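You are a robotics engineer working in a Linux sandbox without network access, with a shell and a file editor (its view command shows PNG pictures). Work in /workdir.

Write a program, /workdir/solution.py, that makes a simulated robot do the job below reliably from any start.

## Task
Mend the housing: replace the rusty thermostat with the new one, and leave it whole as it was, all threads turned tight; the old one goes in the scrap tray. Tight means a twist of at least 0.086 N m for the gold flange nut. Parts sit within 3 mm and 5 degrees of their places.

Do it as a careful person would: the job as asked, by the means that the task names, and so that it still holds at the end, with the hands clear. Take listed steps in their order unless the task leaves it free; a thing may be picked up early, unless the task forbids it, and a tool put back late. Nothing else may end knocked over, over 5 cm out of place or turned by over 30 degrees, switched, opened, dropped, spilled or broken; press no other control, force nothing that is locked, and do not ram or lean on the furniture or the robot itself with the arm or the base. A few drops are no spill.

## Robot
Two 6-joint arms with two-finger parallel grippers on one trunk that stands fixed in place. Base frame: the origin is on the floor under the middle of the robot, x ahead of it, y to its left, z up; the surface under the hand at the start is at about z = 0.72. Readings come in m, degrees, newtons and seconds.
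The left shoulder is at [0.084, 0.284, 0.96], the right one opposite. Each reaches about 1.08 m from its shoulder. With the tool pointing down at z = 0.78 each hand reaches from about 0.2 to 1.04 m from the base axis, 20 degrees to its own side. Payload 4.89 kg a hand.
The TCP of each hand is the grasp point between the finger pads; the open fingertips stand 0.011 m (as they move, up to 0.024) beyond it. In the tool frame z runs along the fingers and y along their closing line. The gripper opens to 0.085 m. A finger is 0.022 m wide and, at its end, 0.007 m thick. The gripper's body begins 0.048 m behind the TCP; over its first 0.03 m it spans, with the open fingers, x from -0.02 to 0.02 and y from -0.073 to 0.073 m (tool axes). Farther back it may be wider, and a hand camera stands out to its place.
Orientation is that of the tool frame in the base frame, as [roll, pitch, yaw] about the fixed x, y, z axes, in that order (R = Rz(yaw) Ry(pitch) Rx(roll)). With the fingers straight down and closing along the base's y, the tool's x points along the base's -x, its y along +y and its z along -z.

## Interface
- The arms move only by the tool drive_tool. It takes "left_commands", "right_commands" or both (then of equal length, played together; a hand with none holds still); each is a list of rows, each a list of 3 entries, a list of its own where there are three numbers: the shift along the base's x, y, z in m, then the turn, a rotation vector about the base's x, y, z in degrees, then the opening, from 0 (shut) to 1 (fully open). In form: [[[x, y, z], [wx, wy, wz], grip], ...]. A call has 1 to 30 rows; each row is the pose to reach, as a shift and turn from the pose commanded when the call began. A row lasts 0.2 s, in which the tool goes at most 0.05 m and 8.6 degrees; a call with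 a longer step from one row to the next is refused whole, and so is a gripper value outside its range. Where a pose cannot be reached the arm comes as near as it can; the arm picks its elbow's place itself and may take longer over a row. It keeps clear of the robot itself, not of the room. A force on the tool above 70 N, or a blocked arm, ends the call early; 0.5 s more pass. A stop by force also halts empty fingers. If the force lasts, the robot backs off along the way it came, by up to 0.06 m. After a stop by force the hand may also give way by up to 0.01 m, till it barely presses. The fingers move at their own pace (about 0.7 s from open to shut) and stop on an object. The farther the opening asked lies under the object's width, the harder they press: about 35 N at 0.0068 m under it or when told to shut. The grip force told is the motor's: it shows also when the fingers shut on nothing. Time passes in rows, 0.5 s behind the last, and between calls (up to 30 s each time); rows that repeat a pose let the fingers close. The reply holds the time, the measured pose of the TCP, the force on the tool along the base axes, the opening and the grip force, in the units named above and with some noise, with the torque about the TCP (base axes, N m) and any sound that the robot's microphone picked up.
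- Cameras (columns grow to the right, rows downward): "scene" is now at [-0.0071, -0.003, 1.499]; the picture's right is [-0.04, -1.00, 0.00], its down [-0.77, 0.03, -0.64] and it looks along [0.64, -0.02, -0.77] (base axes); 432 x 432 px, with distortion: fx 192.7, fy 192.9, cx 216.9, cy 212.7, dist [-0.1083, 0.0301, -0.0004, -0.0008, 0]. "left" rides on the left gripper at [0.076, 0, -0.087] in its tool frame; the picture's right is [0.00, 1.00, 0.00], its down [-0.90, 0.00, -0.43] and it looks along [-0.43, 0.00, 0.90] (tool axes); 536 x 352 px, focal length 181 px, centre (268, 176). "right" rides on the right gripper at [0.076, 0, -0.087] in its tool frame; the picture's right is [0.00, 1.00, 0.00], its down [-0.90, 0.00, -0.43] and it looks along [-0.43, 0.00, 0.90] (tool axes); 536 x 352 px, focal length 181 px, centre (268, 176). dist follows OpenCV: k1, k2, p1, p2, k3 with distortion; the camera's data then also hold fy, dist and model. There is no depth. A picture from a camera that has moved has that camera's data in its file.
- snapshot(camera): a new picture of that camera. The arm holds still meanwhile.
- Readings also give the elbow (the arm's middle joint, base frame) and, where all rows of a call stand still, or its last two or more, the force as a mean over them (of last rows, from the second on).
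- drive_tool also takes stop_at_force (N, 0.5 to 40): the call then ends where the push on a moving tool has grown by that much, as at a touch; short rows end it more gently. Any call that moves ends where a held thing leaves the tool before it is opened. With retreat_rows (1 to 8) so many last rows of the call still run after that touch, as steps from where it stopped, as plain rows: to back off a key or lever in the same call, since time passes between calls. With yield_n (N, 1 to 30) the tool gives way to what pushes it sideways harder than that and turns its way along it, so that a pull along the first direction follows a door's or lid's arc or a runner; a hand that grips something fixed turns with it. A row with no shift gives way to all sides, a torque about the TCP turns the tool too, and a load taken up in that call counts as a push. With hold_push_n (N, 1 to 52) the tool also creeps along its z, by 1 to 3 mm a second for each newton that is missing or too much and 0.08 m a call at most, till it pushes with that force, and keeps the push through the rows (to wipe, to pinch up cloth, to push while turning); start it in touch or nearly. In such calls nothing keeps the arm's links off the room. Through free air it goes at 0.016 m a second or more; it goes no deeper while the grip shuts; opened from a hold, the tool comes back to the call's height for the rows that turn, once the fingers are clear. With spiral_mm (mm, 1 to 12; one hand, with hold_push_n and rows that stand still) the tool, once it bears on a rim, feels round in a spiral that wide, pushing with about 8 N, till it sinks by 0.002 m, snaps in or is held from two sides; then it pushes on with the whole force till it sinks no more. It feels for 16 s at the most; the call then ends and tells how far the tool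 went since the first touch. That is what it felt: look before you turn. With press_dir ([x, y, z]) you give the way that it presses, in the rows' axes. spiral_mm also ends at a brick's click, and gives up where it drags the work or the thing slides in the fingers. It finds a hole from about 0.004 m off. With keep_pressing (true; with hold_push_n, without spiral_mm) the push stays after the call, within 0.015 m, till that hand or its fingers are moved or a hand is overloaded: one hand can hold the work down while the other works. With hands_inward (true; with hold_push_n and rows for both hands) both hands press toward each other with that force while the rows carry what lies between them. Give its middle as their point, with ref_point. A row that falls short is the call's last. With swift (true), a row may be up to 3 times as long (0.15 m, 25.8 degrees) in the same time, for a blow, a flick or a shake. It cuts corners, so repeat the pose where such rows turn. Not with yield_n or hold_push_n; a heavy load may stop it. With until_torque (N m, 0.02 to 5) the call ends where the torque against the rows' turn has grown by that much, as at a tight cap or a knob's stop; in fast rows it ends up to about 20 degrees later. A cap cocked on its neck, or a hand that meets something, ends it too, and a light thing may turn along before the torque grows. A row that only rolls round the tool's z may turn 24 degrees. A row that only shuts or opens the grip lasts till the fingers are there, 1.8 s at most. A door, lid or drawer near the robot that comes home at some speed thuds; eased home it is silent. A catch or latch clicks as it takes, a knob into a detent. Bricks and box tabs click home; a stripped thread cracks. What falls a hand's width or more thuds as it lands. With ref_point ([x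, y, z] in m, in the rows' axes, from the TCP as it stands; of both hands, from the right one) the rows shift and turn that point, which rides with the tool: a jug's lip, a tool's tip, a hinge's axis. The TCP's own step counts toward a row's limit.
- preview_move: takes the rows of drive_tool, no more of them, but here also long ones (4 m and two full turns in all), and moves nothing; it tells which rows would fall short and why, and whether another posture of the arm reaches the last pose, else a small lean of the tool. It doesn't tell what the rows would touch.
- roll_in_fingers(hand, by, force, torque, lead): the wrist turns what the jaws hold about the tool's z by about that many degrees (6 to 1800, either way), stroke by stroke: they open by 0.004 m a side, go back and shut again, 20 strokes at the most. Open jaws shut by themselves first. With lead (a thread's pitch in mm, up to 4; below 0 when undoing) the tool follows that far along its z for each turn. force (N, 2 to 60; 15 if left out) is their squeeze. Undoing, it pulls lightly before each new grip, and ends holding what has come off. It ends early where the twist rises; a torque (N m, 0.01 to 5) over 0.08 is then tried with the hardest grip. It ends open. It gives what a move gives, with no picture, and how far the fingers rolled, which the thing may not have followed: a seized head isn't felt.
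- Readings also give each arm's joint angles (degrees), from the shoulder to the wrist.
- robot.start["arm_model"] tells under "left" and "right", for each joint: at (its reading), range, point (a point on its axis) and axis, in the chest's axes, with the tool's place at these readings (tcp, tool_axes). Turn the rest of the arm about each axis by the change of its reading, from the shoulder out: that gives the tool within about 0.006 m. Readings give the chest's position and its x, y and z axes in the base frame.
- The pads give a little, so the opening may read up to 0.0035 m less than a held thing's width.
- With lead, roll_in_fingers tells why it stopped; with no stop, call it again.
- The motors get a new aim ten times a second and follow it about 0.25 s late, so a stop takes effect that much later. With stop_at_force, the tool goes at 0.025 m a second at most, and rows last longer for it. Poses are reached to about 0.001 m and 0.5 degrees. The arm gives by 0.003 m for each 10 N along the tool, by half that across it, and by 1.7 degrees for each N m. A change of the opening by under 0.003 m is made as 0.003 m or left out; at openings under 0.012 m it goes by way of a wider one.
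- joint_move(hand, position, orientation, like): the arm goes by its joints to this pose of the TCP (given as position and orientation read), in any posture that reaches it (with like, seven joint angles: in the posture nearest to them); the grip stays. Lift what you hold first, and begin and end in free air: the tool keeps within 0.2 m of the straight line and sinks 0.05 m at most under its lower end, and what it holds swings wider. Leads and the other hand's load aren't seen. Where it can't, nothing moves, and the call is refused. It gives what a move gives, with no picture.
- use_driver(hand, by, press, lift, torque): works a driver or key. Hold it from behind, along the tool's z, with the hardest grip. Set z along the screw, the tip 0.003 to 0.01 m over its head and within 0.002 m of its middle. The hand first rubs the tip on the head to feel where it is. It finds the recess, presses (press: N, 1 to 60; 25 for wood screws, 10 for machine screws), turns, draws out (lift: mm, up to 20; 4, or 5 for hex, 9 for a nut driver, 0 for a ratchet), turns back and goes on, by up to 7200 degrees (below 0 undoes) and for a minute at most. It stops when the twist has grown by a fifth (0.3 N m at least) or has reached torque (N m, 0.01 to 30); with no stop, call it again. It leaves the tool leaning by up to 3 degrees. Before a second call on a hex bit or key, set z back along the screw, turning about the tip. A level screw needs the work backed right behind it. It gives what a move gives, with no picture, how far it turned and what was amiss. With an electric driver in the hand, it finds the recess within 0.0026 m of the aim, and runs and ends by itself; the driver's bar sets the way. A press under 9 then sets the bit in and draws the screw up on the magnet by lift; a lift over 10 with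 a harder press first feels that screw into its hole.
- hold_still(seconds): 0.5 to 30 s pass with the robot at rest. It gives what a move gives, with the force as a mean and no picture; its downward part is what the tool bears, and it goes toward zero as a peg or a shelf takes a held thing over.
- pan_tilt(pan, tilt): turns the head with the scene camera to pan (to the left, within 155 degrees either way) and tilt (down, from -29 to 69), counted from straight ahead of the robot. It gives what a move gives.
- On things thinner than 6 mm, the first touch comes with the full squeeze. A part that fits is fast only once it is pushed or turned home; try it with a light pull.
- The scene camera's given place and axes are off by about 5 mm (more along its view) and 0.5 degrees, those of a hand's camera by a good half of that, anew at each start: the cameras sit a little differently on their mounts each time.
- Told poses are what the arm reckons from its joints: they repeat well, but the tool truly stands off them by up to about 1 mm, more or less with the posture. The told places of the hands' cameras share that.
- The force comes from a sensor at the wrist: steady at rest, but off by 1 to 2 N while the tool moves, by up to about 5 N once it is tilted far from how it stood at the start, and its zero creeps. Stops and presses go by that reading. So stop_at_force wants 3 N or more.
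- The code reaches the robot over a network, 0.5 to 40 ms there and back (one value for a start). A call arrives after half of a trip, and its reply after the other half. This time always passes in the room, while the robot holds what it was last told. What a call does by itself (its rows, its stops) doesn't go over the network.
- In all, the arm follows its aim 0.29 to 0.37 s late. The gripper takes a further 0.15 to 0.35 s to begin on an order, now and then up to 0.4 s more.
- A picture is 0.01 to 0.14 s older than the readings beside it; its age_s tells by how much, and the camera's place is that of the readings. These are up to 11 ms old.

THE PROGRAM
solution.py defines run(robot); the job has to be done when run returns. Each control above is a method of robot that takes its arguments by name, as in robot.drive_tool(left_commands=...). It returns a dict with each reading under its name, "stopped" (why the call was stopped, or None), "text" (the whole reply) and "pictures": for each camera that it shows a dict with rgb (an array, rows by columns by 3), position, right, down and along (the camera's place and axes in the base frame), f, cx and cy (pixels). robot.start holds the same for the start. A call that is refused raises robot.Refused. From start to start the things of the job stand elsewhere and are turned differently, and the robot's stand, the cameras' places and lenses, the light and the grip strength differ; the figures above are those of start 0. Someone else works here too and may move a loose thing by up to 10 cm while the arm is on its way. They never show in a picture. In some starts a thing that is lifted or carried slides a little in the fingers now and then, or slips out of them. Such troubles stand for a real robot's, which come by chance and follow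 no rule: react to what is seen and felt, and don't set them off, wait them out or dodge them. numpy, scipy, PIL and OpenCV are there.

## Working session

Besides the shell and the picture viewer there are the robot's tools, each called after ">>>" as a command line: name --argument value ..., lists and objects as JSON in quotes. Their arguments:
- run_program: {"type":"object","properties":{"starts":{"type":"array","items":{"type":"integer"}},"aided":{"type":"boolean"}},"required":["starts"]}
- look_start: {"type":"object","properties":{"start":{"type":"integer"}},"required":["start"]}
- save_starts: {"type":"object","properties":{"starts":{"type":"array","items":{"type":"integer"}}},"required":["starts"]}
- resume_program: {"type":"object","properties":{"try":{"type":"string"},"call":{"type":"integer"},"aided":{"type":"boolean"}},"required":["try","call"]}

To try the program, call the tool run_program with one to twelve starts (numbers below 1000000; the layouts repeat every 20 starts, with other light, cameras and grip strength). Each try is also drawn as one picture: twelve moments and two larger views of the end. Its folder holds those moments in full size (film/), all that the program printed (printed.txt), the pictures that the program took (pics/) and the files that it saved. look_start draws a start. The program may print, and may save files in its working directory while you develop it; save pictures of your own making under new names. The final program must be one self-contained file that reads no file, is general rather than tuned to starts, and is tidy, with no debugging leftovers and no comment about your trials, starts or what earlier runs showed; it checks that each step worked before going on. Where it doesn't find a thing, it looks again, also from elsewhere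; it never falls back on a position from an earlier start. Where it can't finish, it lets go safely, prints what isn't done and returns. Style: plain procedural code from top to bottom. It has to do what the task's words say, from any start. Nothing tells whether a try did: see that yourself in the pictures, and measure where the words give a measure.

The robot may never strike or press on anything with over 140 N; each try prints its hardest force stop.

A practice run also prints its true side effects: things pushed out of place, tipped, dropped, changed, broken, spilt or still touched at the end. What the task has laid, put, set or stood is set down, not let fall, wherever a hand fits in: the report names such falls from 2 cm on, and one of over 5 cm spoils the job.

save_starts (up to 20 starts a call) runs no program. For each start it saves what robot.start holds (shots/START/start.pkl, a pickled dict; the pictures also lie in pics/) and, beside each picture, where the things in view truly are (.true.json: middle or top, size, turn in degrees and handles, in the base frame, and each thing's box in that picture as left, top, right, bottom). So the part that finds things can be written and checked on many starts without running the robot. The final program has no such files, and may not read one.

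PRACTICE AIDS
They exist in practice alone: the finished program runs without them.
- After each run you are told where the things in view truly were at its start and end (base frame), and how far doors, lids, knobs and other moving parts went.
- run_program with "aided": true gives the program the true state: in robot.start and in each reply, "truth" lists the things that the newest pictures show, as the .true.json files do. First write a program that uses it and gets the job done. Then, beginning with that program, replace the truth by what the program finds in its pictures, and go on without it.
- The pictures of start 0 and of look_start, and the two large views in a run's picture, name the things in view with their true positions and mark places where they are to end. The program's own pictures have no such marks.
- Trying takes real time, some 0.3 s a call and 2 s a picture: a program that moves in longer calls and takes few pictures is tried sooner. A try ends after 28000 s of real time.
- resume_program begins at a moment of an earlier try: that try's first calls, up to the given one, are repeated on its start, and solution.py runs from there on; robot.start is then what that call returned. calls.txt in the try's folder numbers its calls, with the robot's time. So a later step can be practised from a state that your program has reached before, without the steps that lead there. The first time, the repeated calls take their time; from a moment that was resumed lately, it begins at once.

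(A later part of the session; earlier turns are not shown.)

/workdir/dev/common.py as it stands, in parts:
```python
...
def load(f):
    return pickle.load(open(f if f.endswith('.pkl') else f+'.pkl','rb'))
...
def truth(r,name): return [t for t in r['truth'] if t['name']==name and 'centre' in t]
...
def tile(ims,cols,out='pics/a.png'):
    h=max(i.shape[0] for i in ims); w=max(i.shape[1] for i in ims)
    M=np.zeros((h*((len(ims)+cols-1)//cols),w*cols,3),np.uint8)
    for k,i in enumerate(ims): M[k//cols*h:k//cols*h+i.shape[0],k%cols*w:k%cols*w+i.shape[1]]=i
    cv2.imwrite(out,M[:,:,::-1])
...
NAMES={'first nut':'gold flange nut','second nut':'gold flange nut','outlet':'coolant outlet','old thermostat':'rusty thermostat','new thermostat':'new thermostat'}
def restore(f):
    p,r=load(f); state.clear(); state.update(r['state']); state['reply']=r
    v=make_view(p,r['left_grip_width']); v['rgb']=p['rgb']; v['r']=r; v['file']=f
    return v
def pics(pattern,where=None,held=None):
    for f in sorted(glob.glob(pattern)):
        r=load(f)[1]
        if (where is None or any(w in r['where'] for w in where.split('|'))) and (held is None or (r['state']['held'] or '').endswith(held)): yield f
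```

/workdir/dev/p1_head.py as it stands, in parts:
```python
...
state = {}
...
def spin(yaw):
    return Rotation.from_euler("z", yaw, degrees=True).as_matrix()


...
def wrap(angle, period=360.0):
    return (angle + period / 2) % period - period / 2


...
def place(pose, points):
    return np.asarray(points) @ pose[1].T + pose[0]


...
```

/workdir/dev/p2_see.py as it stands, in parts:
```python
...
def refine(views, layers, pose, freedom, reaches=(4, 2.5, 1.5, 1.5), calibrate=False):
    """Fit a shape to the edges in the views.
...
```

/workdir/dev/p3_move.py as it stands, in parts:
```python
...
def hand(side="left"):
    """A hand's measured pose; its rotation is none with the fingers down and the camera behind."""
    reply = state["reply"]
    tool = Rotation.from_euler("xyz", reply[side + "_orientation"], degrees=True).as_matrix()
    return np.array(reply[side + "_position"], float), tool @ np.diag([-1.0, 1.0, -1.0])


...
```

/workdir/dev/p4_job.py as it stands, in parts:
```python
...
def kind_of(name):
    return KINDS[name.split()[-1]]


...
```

```bash
cd /workdir; cat dev/tail.py dev/build.sh dev/common.py dev/inhand.py dev/t7.py; ls runs | tail -30; ls dev
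```

```text
# ---- development logging
import inspect, pickle
np.set_printoptions(precision=4, suppress=True, linewidth=200)
_real_run = run
_L = {"n": 0, "calls": 0, "f": None, "truth": {}}
def _where():
    return ">".join(f.function for f in inspect.stack()[::-1] if f.filename == __file__ and not f.function.startswith(("_", "<"))
                    and f.function not in ("run", "mend", "drive", "move", "call"))
def _log(*a):
    print(*a, file=_L["f"], flush=True)
class _Spy:
    def __init__(s, robot): s.r = robot; s.start = robot.start
    def __getattr__(s, name):
        def call(**kw):
            r = getattr(s.r, name)(**kw); _L["calls"] += 1; w = _where()
            if name == "snapshot":
                _L["n"] += 1; tr = r.get("truth", [])
                meta = {k: v for k, v in state["reply"].items() if k not in ("pictures", "truth")}
                meta.update(truth=tr, where=w, state={k: v for k, v in state.items() if k not in ("robot", "reply", "overview")})
                pickle.dump((r["pictures"][kw["camera"]], meta), open("v%03d.pkl" % _L["n"], "wb"))
                ts = []
                for t in tr:
                    if "centre" in t and any(k in t["name"] for k in ("nut", "therm", "outlet", "tray")):
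                        key = (t["name"], tuple(t["centre"]), t["yaw"], t["tilt"])
                        if key not in _L["truth"]:
                            _L["truth"][key] = 1; ts.append("%s %s y%.0f t%d z%.3f" % (t["name"], t["centre"], t["yaw"], t["tilt"], t["foot_top_z"][0]))
                _log("#%d PIC v%03d %s held=%s" % (_L["calls"], _L["n"], w, state["held"]), "; ".join(ts))
            else:
                o = r["left_orientation"]
                extra = [l for l in r["text"].split("\n") if "sound" in l or "heard" in l]
                _log("#%d t%.1f %s" % (_L["calls"], r["time"], w), r["left_position"], "y%.1f" % wrap(o[2] - 180), "F", r["left_contact_force"], "Tz", r["left_ft_torque"][2],
                     "w", r["left_grip_width"], "g", r["left_grip_force"], ("STOP " + r["stopped"].replace("the force on the tool changed by as much as was asked", "force")) if r["stopped"] else "", extra or "")
            return r
        return call
def _traced(fn):
    def _inner(*a, **k):
        out = fn(*a, **k)
        def show(x):
            if isinstance(x, tuple) and len(x) == 2 and getattr(x[1], "shape", None) == (3, 3):
                return "%s y%.1f t%.1f" % (x[0], yaw_of(x[1]), tilt_of(x[1]))
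            if isinstance(x, (tuple, list)): return "(" + ", ".join(show(i) for i in x) + ")"
            return "view" if isinstance(x, dict) else "%.3f" % x if isinstance(x, float) else str(x)
        _log("   =", fn.__name__, a[0] if a and isinstance(a[0], str) else "", show(out))
        return out
    return _inner
for _name in TRACE:
    globals()[_name] = _traced(globals()[_name])
def run(robot):
    _L["f"] = open("log.txt", "w")
    try:
        _real_run(_Spy(robot))
    finally:
        _log("END", {k: v for k, v in state.items() if k in ("mount", "bench", "studs")})
        print("t", state["reply"]["time"], "calls", _L["calls"], "pics", _L["n"])
#!/bin/bash
cd /workdir
cat dev/p1_head.py dev/p2_see.py dev/p3_move.py dev/p4_job.py > solution.py
if [ "$1" != final ]; then
  echo; [ -n "$2" ] && cat $2 >> solution.py
  echo 'TRACE = ["spot_housing", "spot_tray", "free_spot", "recognise", "locate"]' >> solution.py
  cat dev/tail.py >> solution.py
fi
python3 -c "import ast;ast.parse(open('solution.py').read())" && wc -l solution.py
import pickle,glob,sys,time,os
exec(open('/workdir/dev/p1_head.py').read()); exec(open('/workdir/dev/p2_see.py').read())
np.set_printoptions(precision=2,suppress=True,linewidth=200)
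def load(f):
    return pickle.load(open(f if f.endswith('.pkl') else f+'.pkl','rb'))
def V(f,w=0.085):
    p,r=load(f); v=make_view(p,r.get('left_grip_width',w)); v['rgb']=p['rgb']; v['r']=r; return v
def truth(r,name): return [t for t in r['truth'] if t['name']==name and 'centre' in t]
def overlay(v,layers,pose,half=60,sc=4,centre=None,gamma=0.7):
    c=np.round(project(v,pose[0] if centre is None else centre)).astype(int)
    pad=cv2.copyMakeBorder(v['rgb'],400,400,400,400,cv2.BORDER_CONSTANT); c=np.clip(c,-200,700)
    im=pad[400+c[1]-half:400+c[1]+half,400+c[0]-half:400+c[0]+half]
    im=cv2.resize((255*(im/255.)**gamma).astype(np.uint8),None,fx=sc,fy=sc,interpolation=cv2.INTER_CUBIC)
    for L,col in zip(layers,[(0,255,0),(255,0,255),(0,255,255),(255,0,0)]):
        e=find_edges(v,L,pose,1.5)
        if e is None: continue
        for q in project(v,place(pose,e[0])):
            q=(q-(c-half)+0.5)*sc-0.5
            cv2.circle(im,(int(round(q[0])),int(round(q[1]))),0 if sc<4 else 1,col,-1)
    return im
def tile(ims,cols,out='pics/a.png'):
    h=max(i.shape[0] for i in ims); w=max(i.shape[1] for i in ims)
    M=np.zeros((h*((len(ims)+cols-1)//cols),w*cols,3),np.uint8)
    for k,i in enumerate(ims): M[k//cols*h:k//cols*h+i.shape[0],k%cols*w:k%cols*w+i.shape[1]]=i
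    cv2.imwrite(out,M[:,:,::-1])
exec(open('/workdir/dev/p3_move.py').read()); exec(open('/workdir/dev/p4_job.py').read())
NAMES={'first nut':'gold flange nut','second nut':'gold flange nut','outlet':'coolant outlet','old thermostat':'rusty thermostat','new thermostat':'new thermostat'}
def restore(f):
    p,r=load(f); state.clear(); state.update(r['state']); state['reply']=r
    v=make_view(p,r['left_grip_width']); v['rgb']=p['rgb']; v['r']=r; v['file']=f
    return v
def pics(pattern,where=None,held=None):
    for f in sorted(glob.glob(pattern)):
        r=load(f)[1]
        if (where is None or any(w in r['where'] for w in where.split('|'))) and (held is None or (r['state']['held'] or '').endswith(held)): yield f
# in-hand truth offsets and moves of things, per run
from common import *
NAMES={'first nut':'gold flange nut','second nut':'gold flange nut','outlet':'coolant outlet','old thermostat':'rusty thermostat','new thermostat':'new thermostat'}
GR={'nut':0.0272-0.0055,'outlet':0.055-0.029,'thermostat':0.067-0.0255}
for d in sys.argv[1:]:
    out=[]
    for f in sorted(glob.glob(d+'/v*.pkl')):
        p,r=load(f); h=r['state']['held']
        if not h: continue
        tcp=np.array(r['left_position']); yaw=r['left_orientation'][2]-180
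        ts=truth(r,NAMES[h])
        if not ts: continue
        t=min(ts,key=lambda t:np.linalg.norm(t['centre']-tcp))
        e=(t['centre']-tcp)@spin(yaw)*1000+[0,0,1000*GR[h.split()[-1]]]
        dy=wrap(t['yaw']-yaw-90,{'nut':60,'outlet':180,'thermostat':120}[h.split()[-1]])
        if np.abs(e).max()>1.6 or t['tilt']>1 or abs(dy)>2.5: out.append('%s %s %s d%s t%d y%.0f'%(f[-8:-4],h,r['where'].replace('handle>',''),np.round(e,1),t['tilt'],dy))
    print(d,*out,sep='\n    ')
from common import *
ims=[]
for held,half in (('nut',22),('new thermostat',55),('outlet',88)):
    for f in list(pics('runs/010_start*/v*.pkl','seat',held))[::2 if held=='nut' else 1][:8]:
        v=restore(f); name=state['held']; k=kind_of(name); P,R=hand()
        pose=(P-k['grip']*UP,R@spin(90))
        im=overlay(v,k['layers'],pose,half=half,sc=200/half/1.0 if False else 4,centre=P-(k['grip']-{22:0.006,55:0.035,88:0.02}[half])*UP)
        ims.append(cv2.resize(im,(300,300),interpolation=cv2.INTER_AREA))
tile(ims[0:6]+ims[8:14]+ims[16:22],6)
004_start0
005_start0
006_start1
006_start10
006_start11
006_start12
006_start2
006_start3
006_start4
006_start5
006_start6
006_start7
006_start8
006_start9
007_start0
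008_start0
008_start1
008_start2
009_start1
009_start2
009_start3
009_start4
010_start10
010_start11
010_start12
010_start5
010_start6
010_start7
010_start8
010_start9
build.sh
common.py
e1.py
e2.py
e3.py
e4.py
e5.py
e6.py
inhand.py
lib.py
m1.py
m2.py
mont.py
p1_head.py
p2_see.py
p3_move.py
p4_job.py
t1.py
t2.py
t3.py
t4.py
t5.py
t6.py
t7.py
tail.py
vis0.py
```

View /workdir/start0/pics/000_scene.png

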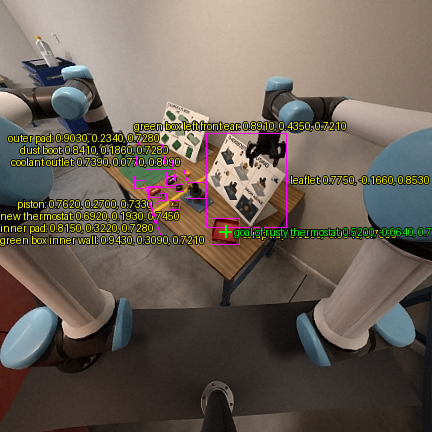

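```bash
cd /workdir; python3 dev/inhand.py runs/010_start* runs/009_start*; ls runs/010_start10 | head -80 | tr '\n' ' '; grep -n "PIC" runs/010_start10/log.txt | cut -c1-260
```

```text
runs/010_start10
    v015 outlet lay_down>look d[-0.1  0.1 -2.5] t0 y-5
    v020 old thermostat lift_out>look d[ 0.3  0.1 -1. ] t0 y-60
    v021 old thermostat scrap>look d[ 0.7  0.  -1.1] t0 y-60
    v031 outlet fit>seat>look d[ 0.7 -0.3 -0.6] t0 y5
runs/010_start11
    v026 old thermostat lift_out>look d[-0.1 -0.1  0.1] t0 y-60
    v027 old thermostat scrap>look d[-0.2  0.5  0. ] t0 y-60
runs/010_start12
    v020 old thermostat lift_out>look d[-0.7 -0.1 -1.2] t0 y-60
    v021 old thermostat scrap>look d[ 0.6 -0.2 -0.4] t0 y-60
    v040 outlet fit>seat>look d[ 0.4 -0.2 -1.8] t0 y-0
runs/010_start5
    v006 first nut unscrew>look d[-2.1  0.2  1. ] t0 y0
    v007 first nut lay_down>look d[-1.8 -0.4  1.6] t0 y-0
    v010 second nut lay_down>look d[-2.   0.6  0.9] t1 y0
    v020 old thermostat lift_out>look d[-0.4 -0.4  0.5] t0 y60
    v021 old thermostat scrap>look d[0.1 0.1 1. ] t0 y60
    v026 new thermostat fit>seat>look d[ 0.3  0.5 -0.3] t0 y-5
runs/010_start6
    v007 first nut lay_down>look d[-1.8  0.2  1.1] t0 y-0
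    v020 old thermostat lift_out>look d[-0.1  0.  -0.2] t0 y60
    v021 old thermostat scrap>look d[0.1 0.1 0. ] t0 y60
runs/010_start7
    v020 old thermostat lift_out>look d[-0.1  0.3  0.9] t0 y-60
    v021 old thermostat scrap>look d[-0.1 -0.2  0.5] t0 y-60
    v025 new thermostat fetch>look d[-0.6 -0.   0.9] t0 y3
    v026 new thermostat fit>seat>look d[ 0.  -0.3  0.1] t0 y3
runs/010_start8
    v020 old thermostat lift_out>look d[ 0.1 -0.6 -1.8] t0 y-60
    v021 old thermostat scrap>look d[-0.3 -0.7 -1.7] t0 y-60
    v026 new thermostat fit>seat>look d[-0.3 -0.4 -1.8] t0 y-1
    v040 second nut fetch>look d[-0.6 -0.5 -1.7] t1 y-1
    v041 second nut screw_on>seat>look d[-0.6 -0.5 -2. ] t1 y-0
runs/010_start9
    v020 old thermostat lift_out>look d[-0.6 -0.6  0.7] t0 y60
    v021 old thermostat scrap>look d[-1.3  0.   0.5] t0 y60
runs/009_start1
    v020 old thermostat lift_out>look d[-1.1  0.1 -0.4] t0 y-60
    v021 old thermostat scrap>look d[-0.1  0.3 -0.5] t0 y-60
    v040 second nut fetch>look d[-2.1  0.  -0.4] t0 y0
runs/009_start2
    v020 old thermostat lift_out>look d[-0.3 -0.  -1.1] t0 y-60
    v021 old thermostat scrap>look d[-0.4  0.5 -0.8] t0 y-60
runs/009_start3
    v007 first nut lay_down>look d[-2.  -0.1  1.3] t0 y0
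    v020 old thermostat lift_out>look d[ 0.9 -0.1  1. ] t0 y-60
    v021 old thermostat scrap>look d[ 0.4 -0.4  0.9] t0 y-60
    v041 second nut screw_on>seat>look d[-1.   0.3  2. ] t0 y0
runs/009_start4
    v020 old thermostat lift_out>look d[ 1.6 -0.2 -0.4] t0 y-60
    v021 old thermostat scrap>look d[ 1.8 -0.7 -0.3] t0 y-60
calls.txt film film.png log.txt pics printed.txt solution.py v001.pkl v002.pkl v003.pkl v004.pkl v005.pkl v006.pkl v007.pkl v008.pkl v009.pkl v010.pkl v011.pkl v012.pkl v013.pkl v014.pkl v015.pkl v016.pkl v017.pkl v018.pkl v019.pkl v020.pkl v021.pkl v022.pkl v023.pkl v024.pkl v025.pkl v026.pkl v027.pkl v028.pkl v029.pkl v030.pkl v031.pkl v032.pkl v033.pkl 3:#3 PIC v001 find_housing>look_from>look held=None new thermostat [0.543, 0.139, 0.745] y21 t0 z0.720; coolant outlet [0.633, 0.042, 0.809] y-135 t0 z0.780; gold flange nut [0.668, 0.077, 0.799] y-135 t0 z0.794; gold flange nut [0.598, 0.006, 0.799] y-135 t0 
6:#5 PIC v002 measure_housing>overview>look_from>look held=None 
14:#11 PIC v003 measure_housing>look_from>look held=None 
16:#13 PIC v004 measure_housing>look_from>look held=None 
18:#15 PIC v005 measure_housing>look_from>look held=None 
50:#44 PIC v006 handle>unscrew>look held=first nut gold flange nut [0.597, 0.006, 0.823] y-15 t0 z0.818
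54:#46 PIC v007 handle>lay_down>look held=first nut gold flange nut [0.541, -0.05, 0.746] y-15 t0 z0.740
58:#50 PIC v008 handle>lay_down>put_down>look held=None gold flange nut [0.541, -0.05, 0.725] y-15 t0 z0.720
87:#79 PIC v009 handle>unscrew>look held=second nut gold flange nut [0.668, 0.077, 0.824] y-15 t0 z0.818
91:#81 PIC v010 handle>lay_down>look held=second nut gold flange nut [0.617, 0.159, 0.745] y-15 t0 z0.740
95:#85 PIC v011 handle>lay_down>put_down>look held=None gold flange nut [0.617, 0.158, 0.725] y-15 t0 z0.720
97:#87 PIC v012 overview>look_from>look held=None 
99:#89 PIC v013 handle>lift_out>look held=None 
105:#95 PIC v014 handle>lift_out>look held=outlet coolant outlet [0.633, 0.042, 0.846] y-135 t0 z0.817
108:#97 PIC v015 handle>lay_down>look held=outlet coolant outlet [0.449, 0.034, 0.767] y-140 t0 z0.738
112:#101 PIC v016 handle>lay_down>put_down>look held=None coolant outlet [0.449, 0.033, 0.749] y-140 t0 z0.720
114:#103 PIC v017 locate_tray>overview>look_from>look held=None 
117:#105 PIC v018 look_from>look held=None 
119:#107 PIC v019 handle>lift_out>look held=None 
125:#113 PIC v020 handle>lift_out>look held=old thermostat rusty thermostat [0.633, 0.042, 0.843] y-135 t0 z0.818
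127:#115 PIC v021 handle>scrap>look held=old thermostat rusty thermostat [0.432, -0.13, 0.79] y-135 t0 z0.765
131:#119 PIC v022 handle>scrap>put_down>look held=None rusty thermostat [0.432, -0.129, 0.749] y-135 t0 z0.724
133:#121 PIC v023 handle>fetch>locate>look held=None 
135:#123 PIC v024 handle>fetch>locate>look held=None 
146:#130 PIC v025 handle>fetch>look held=new thermostat new thermostat [0.543, 0.139, 0.756] y21 t1 z0.730
148:#132 PIC v026 handle>fit>seat>look held=new thermostat new thermostat [0.633, 0.041, 0.787] y106 t1 z0.762
153:#137 PIC v027 handle>fit>look held=None new thermostat [0.633, 0.041, 0.773] y106 t0 z0.748
155:#139 PIC v028 handle>fetch>locate>look held=None 
157:#141 PIC v029 handle>fetch>locate>look held=None 
168:#148 PIC v030 handle>fetch>look held=outlet coolant outlet [0.45, 0.033, 0.759] y-140 t0 z0.730
170:#150 PIC v031 handle>fit>seat>look held=outlet coolant outlet [0.633, 0.041, 0.846] y-130 t0 z0.816
210:#190 PIC v032 look held=None coolant outlet [0.635, 0.04, 0.839] y-130 t1 z0.809
212:#192 PIC v033 overview>look_from>look held=None coolant outlet [0.53, 0.002, 0.984] y-130 t1 z0.954
```

```bash
cd /workdir; ls pics | head -50; ls runs | head; cat runs/010_start10/printed.txt; python3 - <<'E'
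import pickle
p,r=pickle.load(open('runs/010_start10/v002.pkl','rb'))
for t in r['truth']: print(t)
E
```

```text
a.png
b.png
c.png
m_left0.png
m_left1.png
m_right0.png
m_right1.png
m_scene0.png
m_scene1.png
002_start0
003_start0
004_start0
005_start0
006_start1
006_start10
006_start11
006_start12
006_start2
006_start3
Not done: Unfinished('the outlet would not go in')
t 323.6 calls 192 pics 33
{'name': 'new thermostat', 'centre': [0.543, 0.139, 0.745], 'size': [0.052, 0.052, 0.051], 'yaw': 21.0, 'tilt': 0, 'foot_top_z': [0.72, 0.771]}
{'name': 'coolant outlet', 'centre': [0.633, 0.042, 0.809], 'size': [0.122, 0.068, 0.058], 'yaw': -135.0, 'tilt': 0, 'foot_top_z': [0.78, 0.838]}
{'name': 'gold flange nut', 'centre': [0.668, 0.077, 0.799], 'size': [0.017, 0.017, 0.011], 'yaw': -135.0, 'tilt': 0, 'foot_top_z': [0.794, 0.805]}
{'name': 'gold flange nut', 'centre': [0.598, 0.006, 0.799], 'size': [0.017, 0.017, 0.011], 'yaw': -135.0, 'tilt': 0, 'foot_top_z': [0.794, 0.805]}
{'name': 'scrap tray', 'top': [0.431, -0.133, 0.724], 'size': [0.114, 0.114], 'yaw': -24.0}
{'name': 'scrap tray', 'centre': [0.431, -0.133, 0.735], 'size': [0.12, 0.12, 0.03], 'yaw': -24.0, 'tilt': 0, 'foot_top_z': [0.72, 0.75]}
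{'name': 'leaflet', 'centre': [0.769, -0.165, 0.853], 'size': [0.42, 0.193, 0.265], 'yaw': -135.0, 'tilt': 0, 'foot_top_z': [0.72, 0.985]}
{'name': 'dust boot', 'centre': [0.735, 0.151, 0.728], 'size': [0.044, 0.042, 0.016], 'yaw': 135.0, 'tilt': 0, 'foot_top_z': [0.72, 0.736]}
{'name': 'piston', 'centre': [0.656, 0.235, 0.733], 'size': [0.034, 0.034, 0.026], 'yaw': 135.0, 'tilt': 0, 'foot_top_z': [0.72, 0.746]}
{'name': 'outer pad', 'centre': [0.797, 0.199, 0.728], 'size': [0.088, 0.042, 0.016], 'yaw': -43.0, 'tilt': 0, 'foot_top_z': [0.72, 0.736]}
{'name': 'grease tub', 'centre': [0.849, 0.102, 0.732], 'size': [0.036, 0.036, 0.024], 'yaw': -135.0, 'tilt': 0, 'foot_top_z': [0.72, 0.744]}
{'name': 'inner pad', 'centre': [0.708, 0.287, 0.728], 'size': [0.088, 0.042, 0.016], 'yaw': -45.0, 'tilt': 0, 'foot_top_z': [0.72, 0.736]}
```

```bash
cd /workdir; cat > dev/t8.py <<'E'
from common import *
ims=[]
for f in ['runs/010_start10/v018.pkl','runs/010_start10/v019.pkl','runs/010_start10/v020.pkl','runs/010_start10/v024.pkl','runs/010_start10/v026.pkl','runs/010_start10/v027.pkl','runs/010_start10/v030.pkl','runs/010_start10/v031.pkl', 'runs/010_start10/v007.pkl']:
    v=restore(f); ims.append((255*(v['rgb']/255.)**0.7).astype(np.uint8))
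tile(ims,3)
E
python3 dev/t8.py
```

```text
(no output)
```

View /workdir/pics/a.png

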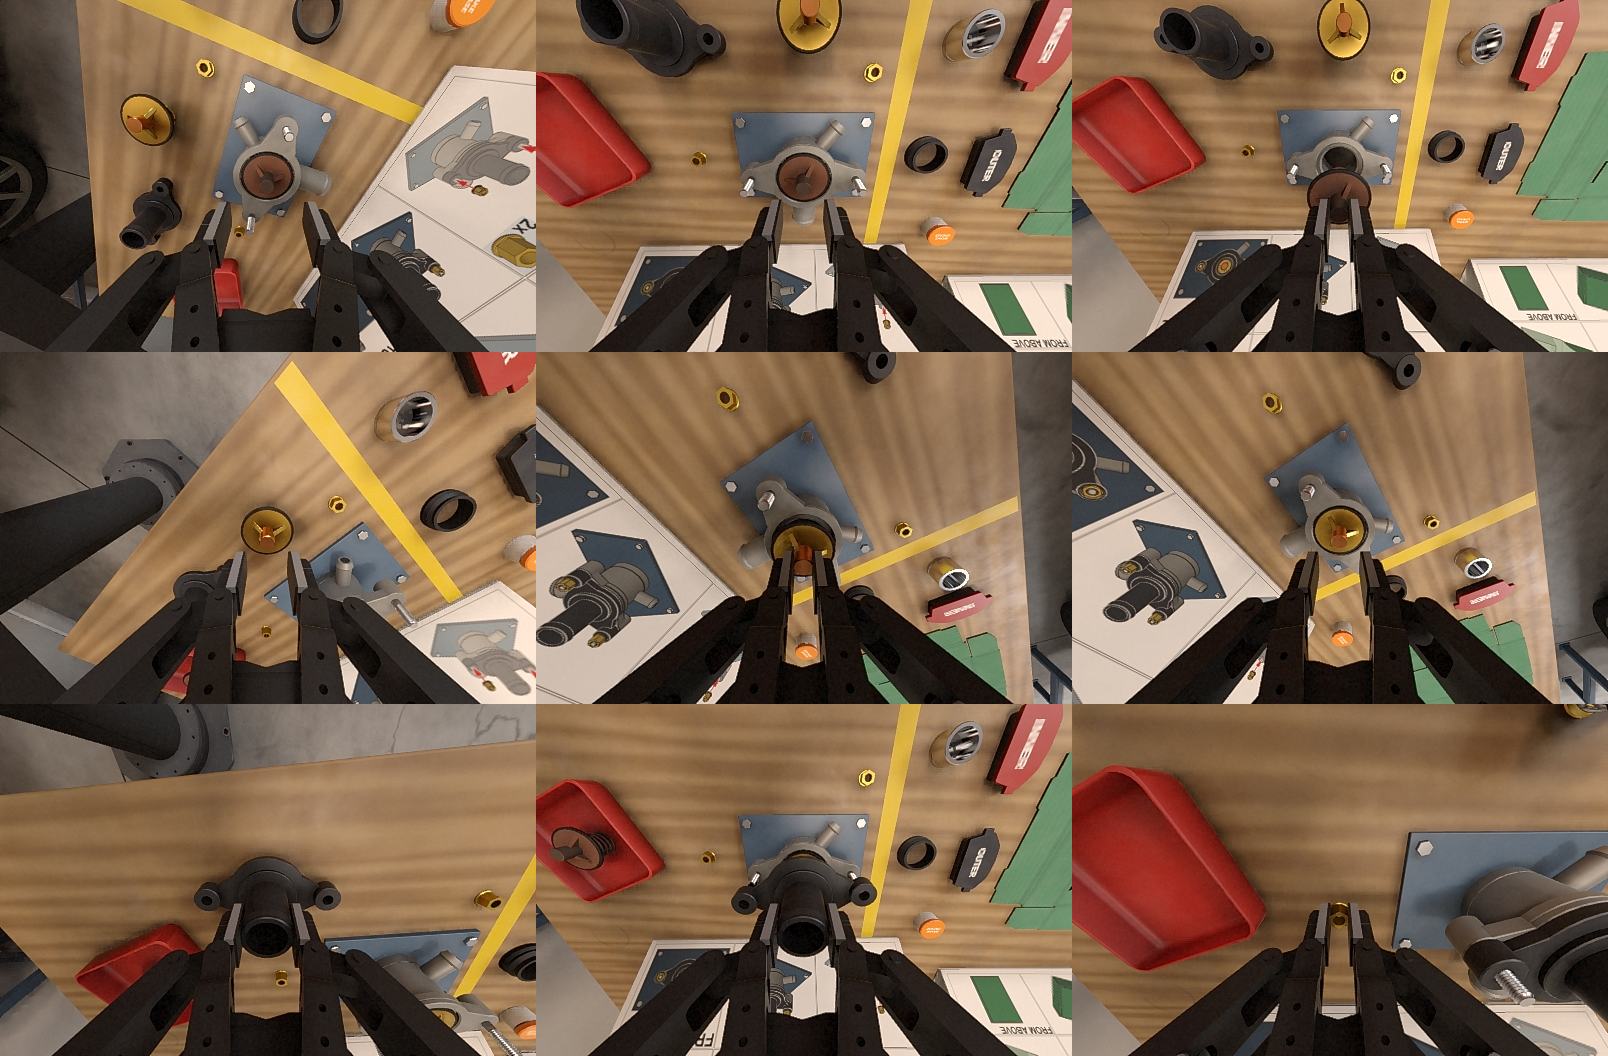

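```bash
cd /workdir; grep -l "left the tool" runs/*/log.txt; for f in $(grep -l "left the tool" runs/*/log.txt); do echo == $f; grep -B7 -A7 "left the tool" $f | cut -c1-250; done; cat runs/010_start10/log.txt | sed -n '99,112p;166,176p' | cut -c1-220
```

```text
runs/010_start11/log.txt
runs/010_start12/log.txt
== runs/010_start11/log.txt
#75 t190.4 handle>unscrew [0.7039, 0.0413, 0.8287] y75.1 F [0.3, 0.3, 0.9] Tz 0.01 w 0.0128 g 24.0  
#76 t191.5 handle>unscrew [0.7036, 0.0413, 0.8316] y75.0 F [0.3, 0.5, -0.1] Tz 0.01 w 0.0128 g 23.5  
#77 t192.7 handle>unscrew [0.7036, 0.0415, 0.8454] y75.0 F [-0.1, 0.4, -0.4] Tz -0.01 w 0.0128 g 24.0  
#78 t194.4 handle>unscrew [0.7036, 0.0415, 0.8455] y-44.7 F [-0.6, 0.0, 0.0] Tz 0.01 w 0.0128 g 23.5  
#79 PIC v009 handle>unscrew>look held=second nut gold flange nut [0.704, 0.041, 0.824] y-15 t0 z0.819
   = free_spot outlet [0.548  0.0825 0.7202]
   = free_spot second nut [0.652  0.1225 0.7202]
#80 t196.5 handle>lay_down>carry>travel [0.6521, 0.1226, 0.7673] y-44.8 F [0.1, 0.2, 1.2] Tz 0.02 w 0.0 g 17.6 STOP stopped in row 6 (left hand): the held thing left the tool; the commanded pose is now the measured one 
#81 PIC v010 handle>look held=None gold flange nut [0.652, 0.123, 0.725] y-15 t0 z0.720
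#82 t198.2 handle>look_from>travel [0.652, 0.1226, 0.8906] y-44.8 F [-0.3, -0.2, 0.0] Tz 0.0 w 0.0 g 17.2  
#83 PIC v011 handle>look_from>look held=None 
#84 t200.0 handle>look_from>travel [0.6521, 0.1225, 0.8907] y34.9 F [-0.3, -0.1, -0.5] Tz -0.01 w 0.0 g 17.8  
#85 PIC v012 handle>look_from>look held=None 
#86 t202.4 handle>fetch>locate>travel [0.6524, 0.1223, 0.8076] y25.1 F [-0.1, -0.1, 1.1] Tz 0.0 w 0.026 g 0.1  
#87 PIC v013 handle>fetch>locate>look held=None 
== runs/010_start12/log.txt
#144 t260.8 handle>fetch>take [0.6437, 0.244, 0.7916] y44.3 F [-0.1, -0.2, -0.1] Tz 0.03 w 0.0521 g 0.0  
#145 t262.2 handle>fetch>take>lower [0.6437, 0.244, 0.7755] y44.2 F [-0.1, -0.1, -0.2] Tz 0.03 w 0.0521 g 0.0  
#146 t264.0 handle>fetch>take>shut_on [0.6437, 0.244, 0.7757] y44.2 F [-0.2, 0.0, 0.1] Tz 0.04 w 0.0327 g 24.0  
#147 t266.0 handle>fetch [0.6438, 0.2439, 0.7758] y-45.9 F [0.1, 0.0, 0.4] Tz 0.02 w 0.0422 g 0.0  
#148 t267.2 handle>fetch>shut_on [0.6437, 0.2439, 0.7759] y-45.9 F [0.3, 0.1, 0.4] Tz 0.01 w 0.0327 g 23.7  
#149 t268.1 handle>fetch [0.6435, 0.2437, 0.7858] y-45.9 F [0.4, 0.3, -1.2] Tz 0.02 w 0.0327 g 23.9  
#150 PIC v030 handle>fetch>look held=outlet coolant outlet [0.643, 0.244, 0.759] y-135 t0 z0.730
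#151 t269.9 handle>fit>seat>carry>travel [0.6922, 0.1952, 0.8734] y-45.2 F [0.4, -0.8, -0.4] Tz 0.01 w 0.0 g 18.9 STOP stopped in row 6 (left hand): the held thing left the tool; the commanded pose is now the measured one 
#152 PIC v031 handle>look held=None coolant outlet [0.637, 0.249, 0.749] y-126 t0 z0.720
#153 t270.9 handle>look_from>travel [0.6922, 0.1956, 0.8906] y-45.1 F [0.1, -0.3, -1.1] Tz 0.0 w 0.0 g 19.6  
#154 PIC v032 handle>look_from>look held=None 
#155 t272.6 handle>look_from>travel [0.6921, 0.1955, 0.8906] y35.4 F [-0.3, -0.2, -0.4] Tz 0.01 w 0.0 g 19.7  
#156 PIC v033 handle>look_from>look held=None 
#157 t274.8 handle>fetch>locate>travel [0.6923, 0.1953, 0.8405] y25.0 F [0.1, 0.1, 0.0] Tz 0.02 w 0.0521 g 0.0  
#158 PIC v034 handle>fetch>locate>look held=None 
#89 PIC v013 handle>lift_out>look held=None 
#90 t206.1 handle>lift_out>take [0.6329, 0.0417, 0.8516] y-45.0 F [0.2, -0.5, -0.4] Tz 0.02 w 0.0524 g 0.1  
#91 t207.6 handle>lift_out>take>lower [0.6331, 0.0416, 0.8357] y-45.0 F [-0.4, -0.3, -0.1] Tz 0.03 w 0.0524 g 0.1  
#92 t209.1 handle>lift_out>take>shut_on [0.633, 0.0416, 0.8357] y-45.0 F [-0.5, -0.4, -0.1] Tz 0.01 w 0.0329 g 30.0  
#93 t210.1 handle>lift_out [0.633, 0.0415, 0.839] y-45.0 F [-0.2, -0.4, -2.1] Tz 0.01 w 0.0329 g 29.6  
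#94 t212.2 handle>lift_out [0.6328, 0.0417, 0.8733] y-45.0 F [0.8, -1.2, -2.3] Tz 0.01 w 0.0329 g 29.9  
#95 PIC v014 handle>lift_out>look held=outlet coolant outlet [0.633, 0.042, 0.846] y-135 t0 z0.817
   = free_spot outlet [0.4487 0.034  0.7202]
#96 t214.5 handle>lay_down>carry>travel [0.449, 0.0338, 0.7955] y-45.0 F [-0.2, -0.4, -0.5] Tz 0.04 w 0.0329 g 29.8  
#97 PIC v015 handle>lay_down>look held=outlet coolant outlet [0.449, 0.034, 0.767] y-140 t0 z0.738
#98 t216.5 handle>lay_down>put_down>lower [0.4495, 0.0333, 0.7772] y-45.0 F [-0.3, -0.2, 0.6] Tz 0.01 w 0.0329 g 30.0 STOP stopped in row 7 (left hand): force; the commanded pose now lies on the row's line, as far along 
#99 t217.8 handle>lay_down>put_down>let_go [0.4495, 0.0333, 0.7772] y-45.0 F [-0.3, -0.1, -0.7] Tz 0.04 w 0.052 g 0.0  
#100 t219.1 handle>lay_down>put_down [0.4499, 0.0331, 0.8225] y-45.0 F [0.4, -0.3, -1.0] Tz -0.04 w 0.052 g 0.2  
#101 PIC v016 handle>lay_down>put_down>look held=None coolant outlet [0.449, 0.033, 0.749] y-140 t0 z0.720
#146 t279.8 handle>fetch>shut_on [0.4494, 0.0333, 0.7755] y-50.0 F [0.0, -0.1, -0.3] Tz 0.02 w 0.0329 g 29.5  
#147 t280.6 handle>fetch [0.4493, 0.0334, 0.785] y-50.0 F [-0.1, -0.8, -2.0] Tz 0.0 w 0.0329 g 30.0  
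#148 PIC v030 handle>fetch>look held=outlet coolant outlet [0.45, 0.033, 0.759] y-140 t0 z0.730
#149 t283.4 handle>fit>seat>carry>travel [0.6327, 0.0417, 0.8726] y-45.3 F [-0.3, 0.0, -0.6] Tz 0.02 w 0.0329 g 29.6  
#150 PIC v031 handle>fit>seat>look held=outlet coolant outlet [0.633, 0.041, 0.846] y-130 t0 z0.816
#151 t284.3 handle>fit>seat [0.6329, 0.0416, 0.8655] y-45.3 F [-0.3, -0.1, -1.3] Tz 0.01 w 0.0329 g 29.9  
#152 t285.5 handle>fit>seat>lower [0.6335, 0.0415, 0.8618] y-45.3 F [0.1, -0.2, 0.3] Tz 0.0 w 0.0329 g 30.2 STOP stopped in row 3 (left hand): force; the commanded pose now lies on the row's line, as far along as the too
#153 t286.4 handle>fit>seat [0.6334, 0.0413, 0.8656] y-45.3 F [0.2, 0.1, -1.9] Tz 0.02 w 0.0329 g 29.9  
#154 t287.3 handle>fit>seat [0.6344, 0.0422, 0.8654] y-45.3 F [-0.2, -0.7, -1.9] Tz 0.01 w 0.0329 g 29.4  
#155 t288.5 handle>fit>seat>lower [0.6346, 0.0419, 0.8616] y-45.3 F [0.3, -0.7, 0.3] Tz 0.0 w 0.0329 g 29.5 STOP stopped in row 3 (left hand): force; the commanded pose now lies on the row's line, as far along as the too
#156 t289.3 handle>fit>seat [0.6344, 0.0417, 0.8653] y-45.3 F [0.3, -0.3, -0.8] Tz -0.02 w 0.0329 g 29.8  
```

```bash
cd /workdir; cat > dev/t9.py <<'E'
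from common import *
def inhand(v,name,fr):
    k=kind_of(name); P,R=hand()
    pose0=(P-k['grip']*R[:,2],R@spin(90))
    pose,sup=refine([v],k['layers'],pose0,fr,(5,3,2,1.5,1.5))
    d=(pose[0]-pose0[0])@R*1000
    mid=(place(pose,[0,0,0.03])-place(pose0,[0,0,0.03]))@R*1000
    rv=Rotation.from_matrix(R.T@pose[1]@pose0[1].T@R).as_rotvec(degrees=True)
    return d,mid,rv,sup
for held,frs in (('outlet',([3,3,3,0,0,8],[3,3,3,3,3,8])),('new thermostat',([3,3,3,0,0,0],[3,3,3,3,3,0])),('nut',([2,2,0,0,0,0],))):
    print(held)
    for f in pics('runs/010_start*/v*.pkl',None,held):
        v=restore(f); name=state['held']
        if held=='nut' and 'start5' not in f and 'start8' not in f and 'start6' not in f: continue
        r=v['r'];tcp=np.array(r['left_position']); yaw=r['left_orientation'][2]-180
        t=min(truth(r,NAMES[name]),key=lambda t:np.linalg.norm(t['centre']-tcp))
        e=(t['centre']-tcp)@spin(yaw)*1000+[0,0,1000*{'nut':0.0272-0.0055,'outlet':0.055-0.029,'thermostat':0.067-0.0255}[name.split()[-1]]]
        s='%s %-10s T%s y%.0f'%(f[9:-4],r['where'].split('>')[-2][:10],np.round(e,1),wrap(t['yaw']-yaw-90,kind_of(name)['period']))
        for fr in frs:
            d,mid,rv,sup=inhand(v,name,fr)
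            s+=' | %s %s %.2f'%(np.round(mid,1),np.round(rv,1),sup)
        print(s)
E
python3 dev/t9.py
```

```text
outlet
start10/v014 lift_out   T[-0.1  0.4 -1.3] y0 | [-0.6 -0.2 -0.6] [ 0.   0.  -0.4] 0.76 | [-0.  -0.3 -1.2] [-0.1  1.1 -0.2] 0.76
start10/v015 lay_down   T[-0.1  0.1 -2.5] y-5 | [-0.8 -0.  -1.3] [ 0.   0.  -4.9] 0.91 | [-0.2 -0.1 -1.9] [-0.   1.2 -4.8] 0.93
start10/v030 fetch      T[ 0.8  0.3 -0. ] y0 | [-0.6  0.1  0.9] [-0.  -0.   0.1] 0.92 | [0.  0.  0.3] [0.1 1.3 0.1] 0.92
start10/v031 seat       T[ 0.7 -0.3 -0.6] y5 | [ 0.4 -0.3 -0.7] [ 0.  -0.   4.7] 0.79 | [ 0.8 -0.2 -1.1] [-0.1  0.8  4.7] 0.79
start11/v020 lift_out   T[ 0.3 -0.3 -0.1] y0 | [ 0.2 -0.8 -0.8] [-0.   0.   0.1] 0.68 | [ 0.7 -0.3 -1.2] [-0.9  1.1 -0.3] 0.76
start11/v021 lay_down   T[ 0.2 -0.2 -0.6] y0 | [ 0.3 -0.2 -0.1] [-0.   0.   0.1] 0.81 | [ 0.6 -0.1 -0.6] [-0.2  0.7  0.1] 0.82
start11/v036 fetch      T[ 0.1 -0.2 -0.4] y-0 | [0.  0.  0.1] [-0.   0.  -0.3] 0.74 | [ 0.5 -0.  -0.4] [-0.   1.  -0.2] 0.74
start11/v037 seat       T[ 0.3 -0.1 -0. ] y-0 | [ 0.3 -0.1 -0. ] [ 0.   0.  -0.6] 0.72 | [ 0.9 -0.  -0.9] [-0.6  1.4 -0.5] 0.81
start12/v014 lift_out   T[-0.1 -0.1 -1.1] y-0 | [ 0.5 -0.1  0.2] [-0.  -0.  -0.9] 0.69 | [ 1.5 -0.2 -1. ] [-0.4  1.8 -0.8] 0.78
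start12/v015 lay_down   T[-0.6 -0.5 -0.9] y-1 | [ 0.4  0.2 -0.2] [ 0.   0.  -0.7] 0.86 | [ 1.1  0.2 -1. ] [-0.3  1.3 -0.7] 0.91
start12/v030 fetch      T[-0.6 -0.2 -0.8] y1 | [0.5 0.4 0.3] [-0.  -0.   0.1] 0.85 | [ 1.1  0.3 -0.3] [-0.   1.3  0.1] 0.85
start12/v039 fetch      T[ 0.  -0.2 -1.5] y1 | [ 0.4  0.6 -0.3] [-0.  -0.  -0.1] 0.83 | [ 1.2  0.6 -1.1] [-0.3  1.5 -0.2] 0.89
start12/v040 seat       T[ 0.4 -0.2 -1.8] y-0 | [ 0.5  0.4 -0.1] [-0.   0.  -0.4] 0.74 | [ 1.6  0.2 -1.4] [-0.3  2.  -0.1] 0.80
start5/v014 lift_out   T[-0.4  0.  -0.1] y-0 | [-0.3 -0.5  0.3] [ 0.  -0.  -1.2] 0.68 | [ 0.7 -0.7 -0.9] [-0.3  2.1 -0.7] 0.74
start5/v015 lay_down   T[-0.4 -0.2 -0.6] y-0 | [-0.2 -0.4  0.5] [-0.  -0.  -0.8] 0.84 | [ 0.6 -0.4 -0.2] [-0.3  1.4 -0.7] 0.89
start5/v030 fetch      T[-0.   0.7  0.1] y0 | [-0.2 -0.7  1.1] [-0.   0.  -0.3] 0.82 | [ 0.6 -0.7  0.3] [-0.1  1.7 -0.3] 0.85
start5/v031 seat       T[ 0.1  0.4 -0.3] y-0 | [ 0.2 -0.8  0.7] [ 0.   0.  -0.7] 0.70 | [ 1.1 -1.  -0.3] [-0.2  2.1 -0.2] 0.76
start6/v014 lift_out   T[-0.5 -0.4  0.1] y-0 | [ 0.6 -0.3 -0.7] [ 0.   0.  -0.9] 0.64 | [ 1.5 -0.5 -1.8] [-0.2  2.1 -0.5] 0.68
start6/v015 lay_down   T[-0.6  0.1 -0.4] y-0 | [ 0.2 -0.2 -0.7] [ 0.  -0.  -0.5] 0.84 | [ 0.8 -0.3 -1.4] [ 0.   1.4 -0.4] 0.84
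start6/v030 fetch      T[ 0.3 -0.3  0.2] y0 | [ 0.9 -0.2 -0.6] [ 0.  -0.  -0.2] 0.79 | [ 1.5 -0.3 -1. ] [ 0.   1.4 -0.1] 0.80
start6/v031 seat       T[ 0.4 -0.1 -0.8] y0 | [ 1.  -0.6 -0.8] [-0.  -0.  -0.5] 0.68 | [ 2.1 -0.7 -2.1] [-0.3  2.1 -0. ] 0.74
start7/v014 lift_out   T[ 0.3 -0.7  0.4] y-0 | [ 1.3 -0.8 -1.5] [-0.   0.  -0.7] 0.64 | [ 1.8 -0.7 -2.1] [-0.4  1.3 -0.3] 0.72
start7/v015 lay_down   T[-0.4  0.1  0.2] y-0 | [ 0.8 -0.1 -0.6] [-0.   0.  -0.3] 0.77 | [ 1.2 -0.1 -1.1] [ 0.1  0.9 -0.4] 0.77
start7/v030 fetch      T[0.2 0.5 0.6] y-0 | [ 0.7 -0.2 -0.6] [-0.   0.  -0.3] 0.78 | [ 1.  -0.3 -1. ] [ 0.   0.7 -0.3] 0.78
start7/v031 seat       T[0.  0.3 0.6] y-0 | [ 1.2 -0.7 -1.9] [-0.   0.  -0.5] 0.61 | [ 1.5 -0.4 -2.3] [-0.4  1.2 -0.2] 0.70
start8/v014 lift_out   T[ 0.  -1.  -1.4] y0 | [ 0.3  0.3 -1.4] [ 0.  -0.  -0.6] 0.55 | [ 1.2  0.3 -2.7] [-0.6  2.   0. ] 0.66
start8/v015 lay_down   T[-0.5 -1.1 -1. ] y0 | [ 0.   0.5 -1. ] [-0.  -0.  -0.1] 0.72 | [ 0.6  0.5 -1.6] [-0.3  1.1  0.1] 0.78
start8/v030 fetch      T[-0.1 -0.7 -0.5] y-0 | [-0.2  0.2 -0.9] [-0.  -0.  -0.4] 0.64 | [ 0.7  0.5 -1.4] [-0.6  2.2 -0.5] 0.69
start8/v031 seat       T[-0.6 -0.7 -0.9] y-0 | [ 0.1  0.4 -1.3] [-0.  -0.  -0.9] 0.62 | [ 1.2  0.4 -2.7] [-0.7  2.3 -0.4] 0.70
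start9/v014 lift_out   T[-0.8  0.7  0.3] y-0 | [-0.  -0.5 -1.8] [ 0.  -0.  -0.3] 0.70 | [ 0.1 -0.4 -2. ] [-0.3  0.2 -0.4] 0.71
start9/v015 lay_down   T[-0.3  0.1 -0.2] y-0 | [-0.2 -0.3 -0.9] [ 0.  -0.  -0.2] 0.89 | [ 0.3 -0.3 -1.4] [-0.2  1.  -0.1] 0.91
start9/v030 fetch      T[-0.4 -0.3  0.5] y0 | [ 0.4 -0.4 -0.9] [-0.   0.  -0.1] 0.77 | [ 1.  -0.3 -1.2] [-0.2  1.6 -0.2] 0.81
start9/v031 seat       T[-0.1 -0.1  0.1] y0 | [ 0.5 -0.5 -1.7] [-0.   0.  -0.1] 0.72 | [ 0.8 -0.4 -2. ] [-0.3  0.5 -0.2] 0.73
new thermostat
start10/v025 fetch      T[-0.1  0.4  0.7] y1 | [ 1.  -0.1 -0.7] [ 0. -0.  0.] 0.93 | [ 0.8 -0.1 -0.3] [-0.1  0.7  0. ] 0.89
start10/v026 seat       T[ 0.1 -0.8 -0.4] y1 | [ 1. -0. -1.] [ 0.  0. -0.] 0.61 | [ 0.3 -0.   0.4] [-0.2  1.4  0. ] 0.59
start11/v031 fetch      T[-0.1  0.4 -0.6] y-2 | [ 0.5 -0.  -0.9] [-0. -0. -0.] 0.93 | [ 0.5 -0.  -0.8] [-0.5  0.1 -0. ] 0.92
start11/v032 seat       T[-0.1  0.3 -0.6] y-2 | [ 0.3  0.3 -0.2] [-0. -0.  0.] 0.68 | [ 0.3  0.2 -0.2] [-0.6  0.1 -0. ] 0.68
start12/v025 fetch      T[-0.8  0.   0. ] y-0 | [ 0.9 -0.1 -0. ] [-0. -0. -0.] 0.89 | [ 0.9 -0.2 -0. ] [-0.4  0.4 -0. ] 0.88
start12/v026 seat       T[-0.3 -0.4  0. ] y0 | [ 1.1 -0.2 -0.3] [-0. -0. -0.] 0.64 | [ 1.  -0.2 -0.2] [-0.5  0.5  0. ] 0.64
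start5/v025 fetch      T[-0.2  0.2  1. ] y-1 | [ 1.4 -0.6  0.1] [ 0.  0. -0.] 0.96 | [ 1.2 -0.6  0.5] [0.3 0.8 0. ] 0.94
start5/v026 seat       T[ 0.3  0.5 -0.3] y-5 | [ 1.2 -0.1 -0.4] [ 0. -0.  0.] 0.59 | [ 0.8 -0.1  0.1] [ 0.9  1.4 -0. ] 0.58
start6/v025 fetch      T[-0.2 -1.1  0.3] y1 | [ 1.3 -0.5 -1.8] [ 0.  0. -0.] 0.91 | [ 1.2 -0.5 -1.6] [0.1 0.3 0. ] 0.91
start6/v026 seat       T[-0.  -0.4  0.1] y1 | [ 0.8 -0.9 -1. ] [-0.  0.  0.] 0.56 | [ 0.4 -0.8 -0.5] [0.5 1.  0. ] 0.57
start7/v025 fetch      T[-0.6 -0.   0.9] y3 | [ 0.1 -0.6 -0.1] [ 0. -0. -0.] 0.82 | [ 0.3 -0.6 -0.3] [-0.  -0.3 -0. ] 0.81
start7/v026 seat       T[ 0.  -0.3  0.1] y3 | [-0.5 -0.8  0.2] [-0.  0. -0.] 0.61 | [-0.6 -0.7  0.2] [ 0.2  0.8 -0. ] 0.61
start8/v025 fetch      T[-0.7 -0.1 -1.1] y-1 | [ 0.4  0.6 -1.3] [-0. -0.  0.] 0.83 | [ 0.4  0.6 -1.3] [-0.8 -0.1  0. ] 0.83
start8/v026 seat       T[-0.3 -0.4 -1.8] y-1 | [-0.3  0.8 -0.3] [ 0. -0. -0.] 0.59 | [-0.2  0.7 -0.3] [-1.  -0.3  0. ] 0.60
start9/v025 fetch      T[-0.7 -0.1  0.1] y0 | [ 0.2 -0.3 -1.2] [ 0. -0. -0.] 0.92 | [ 0.2 -0.4 -1.2] [-0.3  0.   0. ] 0.92
start9/v026 seat       T[-0.4  0.1  0.2] y-0 | [-0.3 -0.1 -1.6] [ 0. -0.  0.] 0.63 | [-0.5 -0.1 -1.4] [ 0.5  0.7 -0. ] 0.62
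nut
start5/v006 unscrew    T[-2.1  0.2  1. ] y0 | [-0.2  0.1  0. ] [ 0. -0.  0.] 0.74
start5/v007 lay_down   T[-1.8 -0.4  1.6] y-0 | [ 0.1 -0.1  0. ] [ 0. -0.  0.] 0.69
start5/v009 unscrew    T[-1.4 -0.3  0.9] y-0 | [-0.1 -0.1 -0. ] [-0.  0.  0.] 0.73
start5/v010 lay_down   T[-2.   0.6  0.9] y0 | [-0.4  0.  -0. ] [-0.  0.  0.] 0.65
start5/v035 fetch      T[0.3 0.1 0.3] y-0 | [ 1.2 -0.1  0. ] [ 0. -0.  0.] 0.58
start5/v036 seat       T[ 0.8 -0.1 -0.2] y-0 | [ 1.  -0.1  0. ] [ 0. -0.  0.] 0.81
start5/v040 fetch      T[ 0.1 -0.1  0.3] y0 | [0.7 0.2 0. ] [ 0.  0. -0.] 0.73
start5/v041 seat       T[ 0.  -0.3 -0.5] y0 | [ 0.7  0.1 -0. ] [ 0. -0. -0.] 0.73
start6/v006 unscrew    T[ 0.2 -0.4 -0. ] y0 | [ 1.  -0.3  0. ] [0. 0. 0.] 0.69
start6/v007 lay_down   T[-1.8  0.2  1.1] y-0 | [-0.2  0.1  0. ] [ 0. -0.  0.] 0.66
start6/v009 unscrew    T[-0.8  0.   0.5] y-0 | [-0.  -0.2 -0. ] [ 0. -0.  0.] 0.61
start6/v010 lay_down   T[-1.1 -0.1  0.9] y0 | [ 1.1  0.  -0. ] [ 0.  0. -0.] 0.59
start6/v035 fetch      T[-0.8  0.3 -0.4] y-0 | [ 0.4 -0.2 -0. ] [ 0.  0. -0.] 0.53
start6/v036 seat       T[-1.  -0.1 -1.2] y-0 | [-0.4 -0.3 -0. ] [ 0.  0. -0.] 0.81
start6/v043 fetch      T[-0.3 -0.2  0.2] y0 | [ 0.9 -0.3  0. ] [0. 0. 0.] 0.52
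start6/v044 seat       T[0.1 0.1 0.3] y0 | [0.5 0.2 0. ] [ 0.  0. -0.] 0.67
start8/v006 unscrew    T[ 0.4 -0.7  0.2] y-0 | [ 0.6  0.4 -0. ] [ 0. -0.  0.] 0.71
start8/v007 lay_down   T[ 0.1 -0.8 -0.3] y-0 | [0.6 0.3 0. ] [ 0.  0. -0.] 0.75
start8/v009 unscrew    T[-0.4 -1.1 -0.3] y-0 | [-0.3  0.5 -0. ] [ 0. -0. -0.] 0.68
start8/v010 lay_down   T[ 0.4 -0.7 -0. ] y-0 | [ 0.5  0.5 -0. ] [-0. -0.  0.] 0.66
start8/v035 fetch      T[-1.2 -0.8 -0.4] y0 | [-0.6  0.8 -0. ] [ 0. -0.  0.] 0.69
start8/v036 seat       T[-0.4 -0.7 -1.5] y0 | [-1.   0.4 -0. ] [ 0. -0.  0.] 0.68
start8/v040 fetch      T[-0.6 -0.5 -1.7] y-1 | [-0.9  0.7 -0. ] [-0.  0.  0.] 0.54
start8/v041 seat       T[-0.6 -0.5 -2. ] y-0 | [-1.3  0.2 -0. ] [0. 0. 0.] 0.68
```

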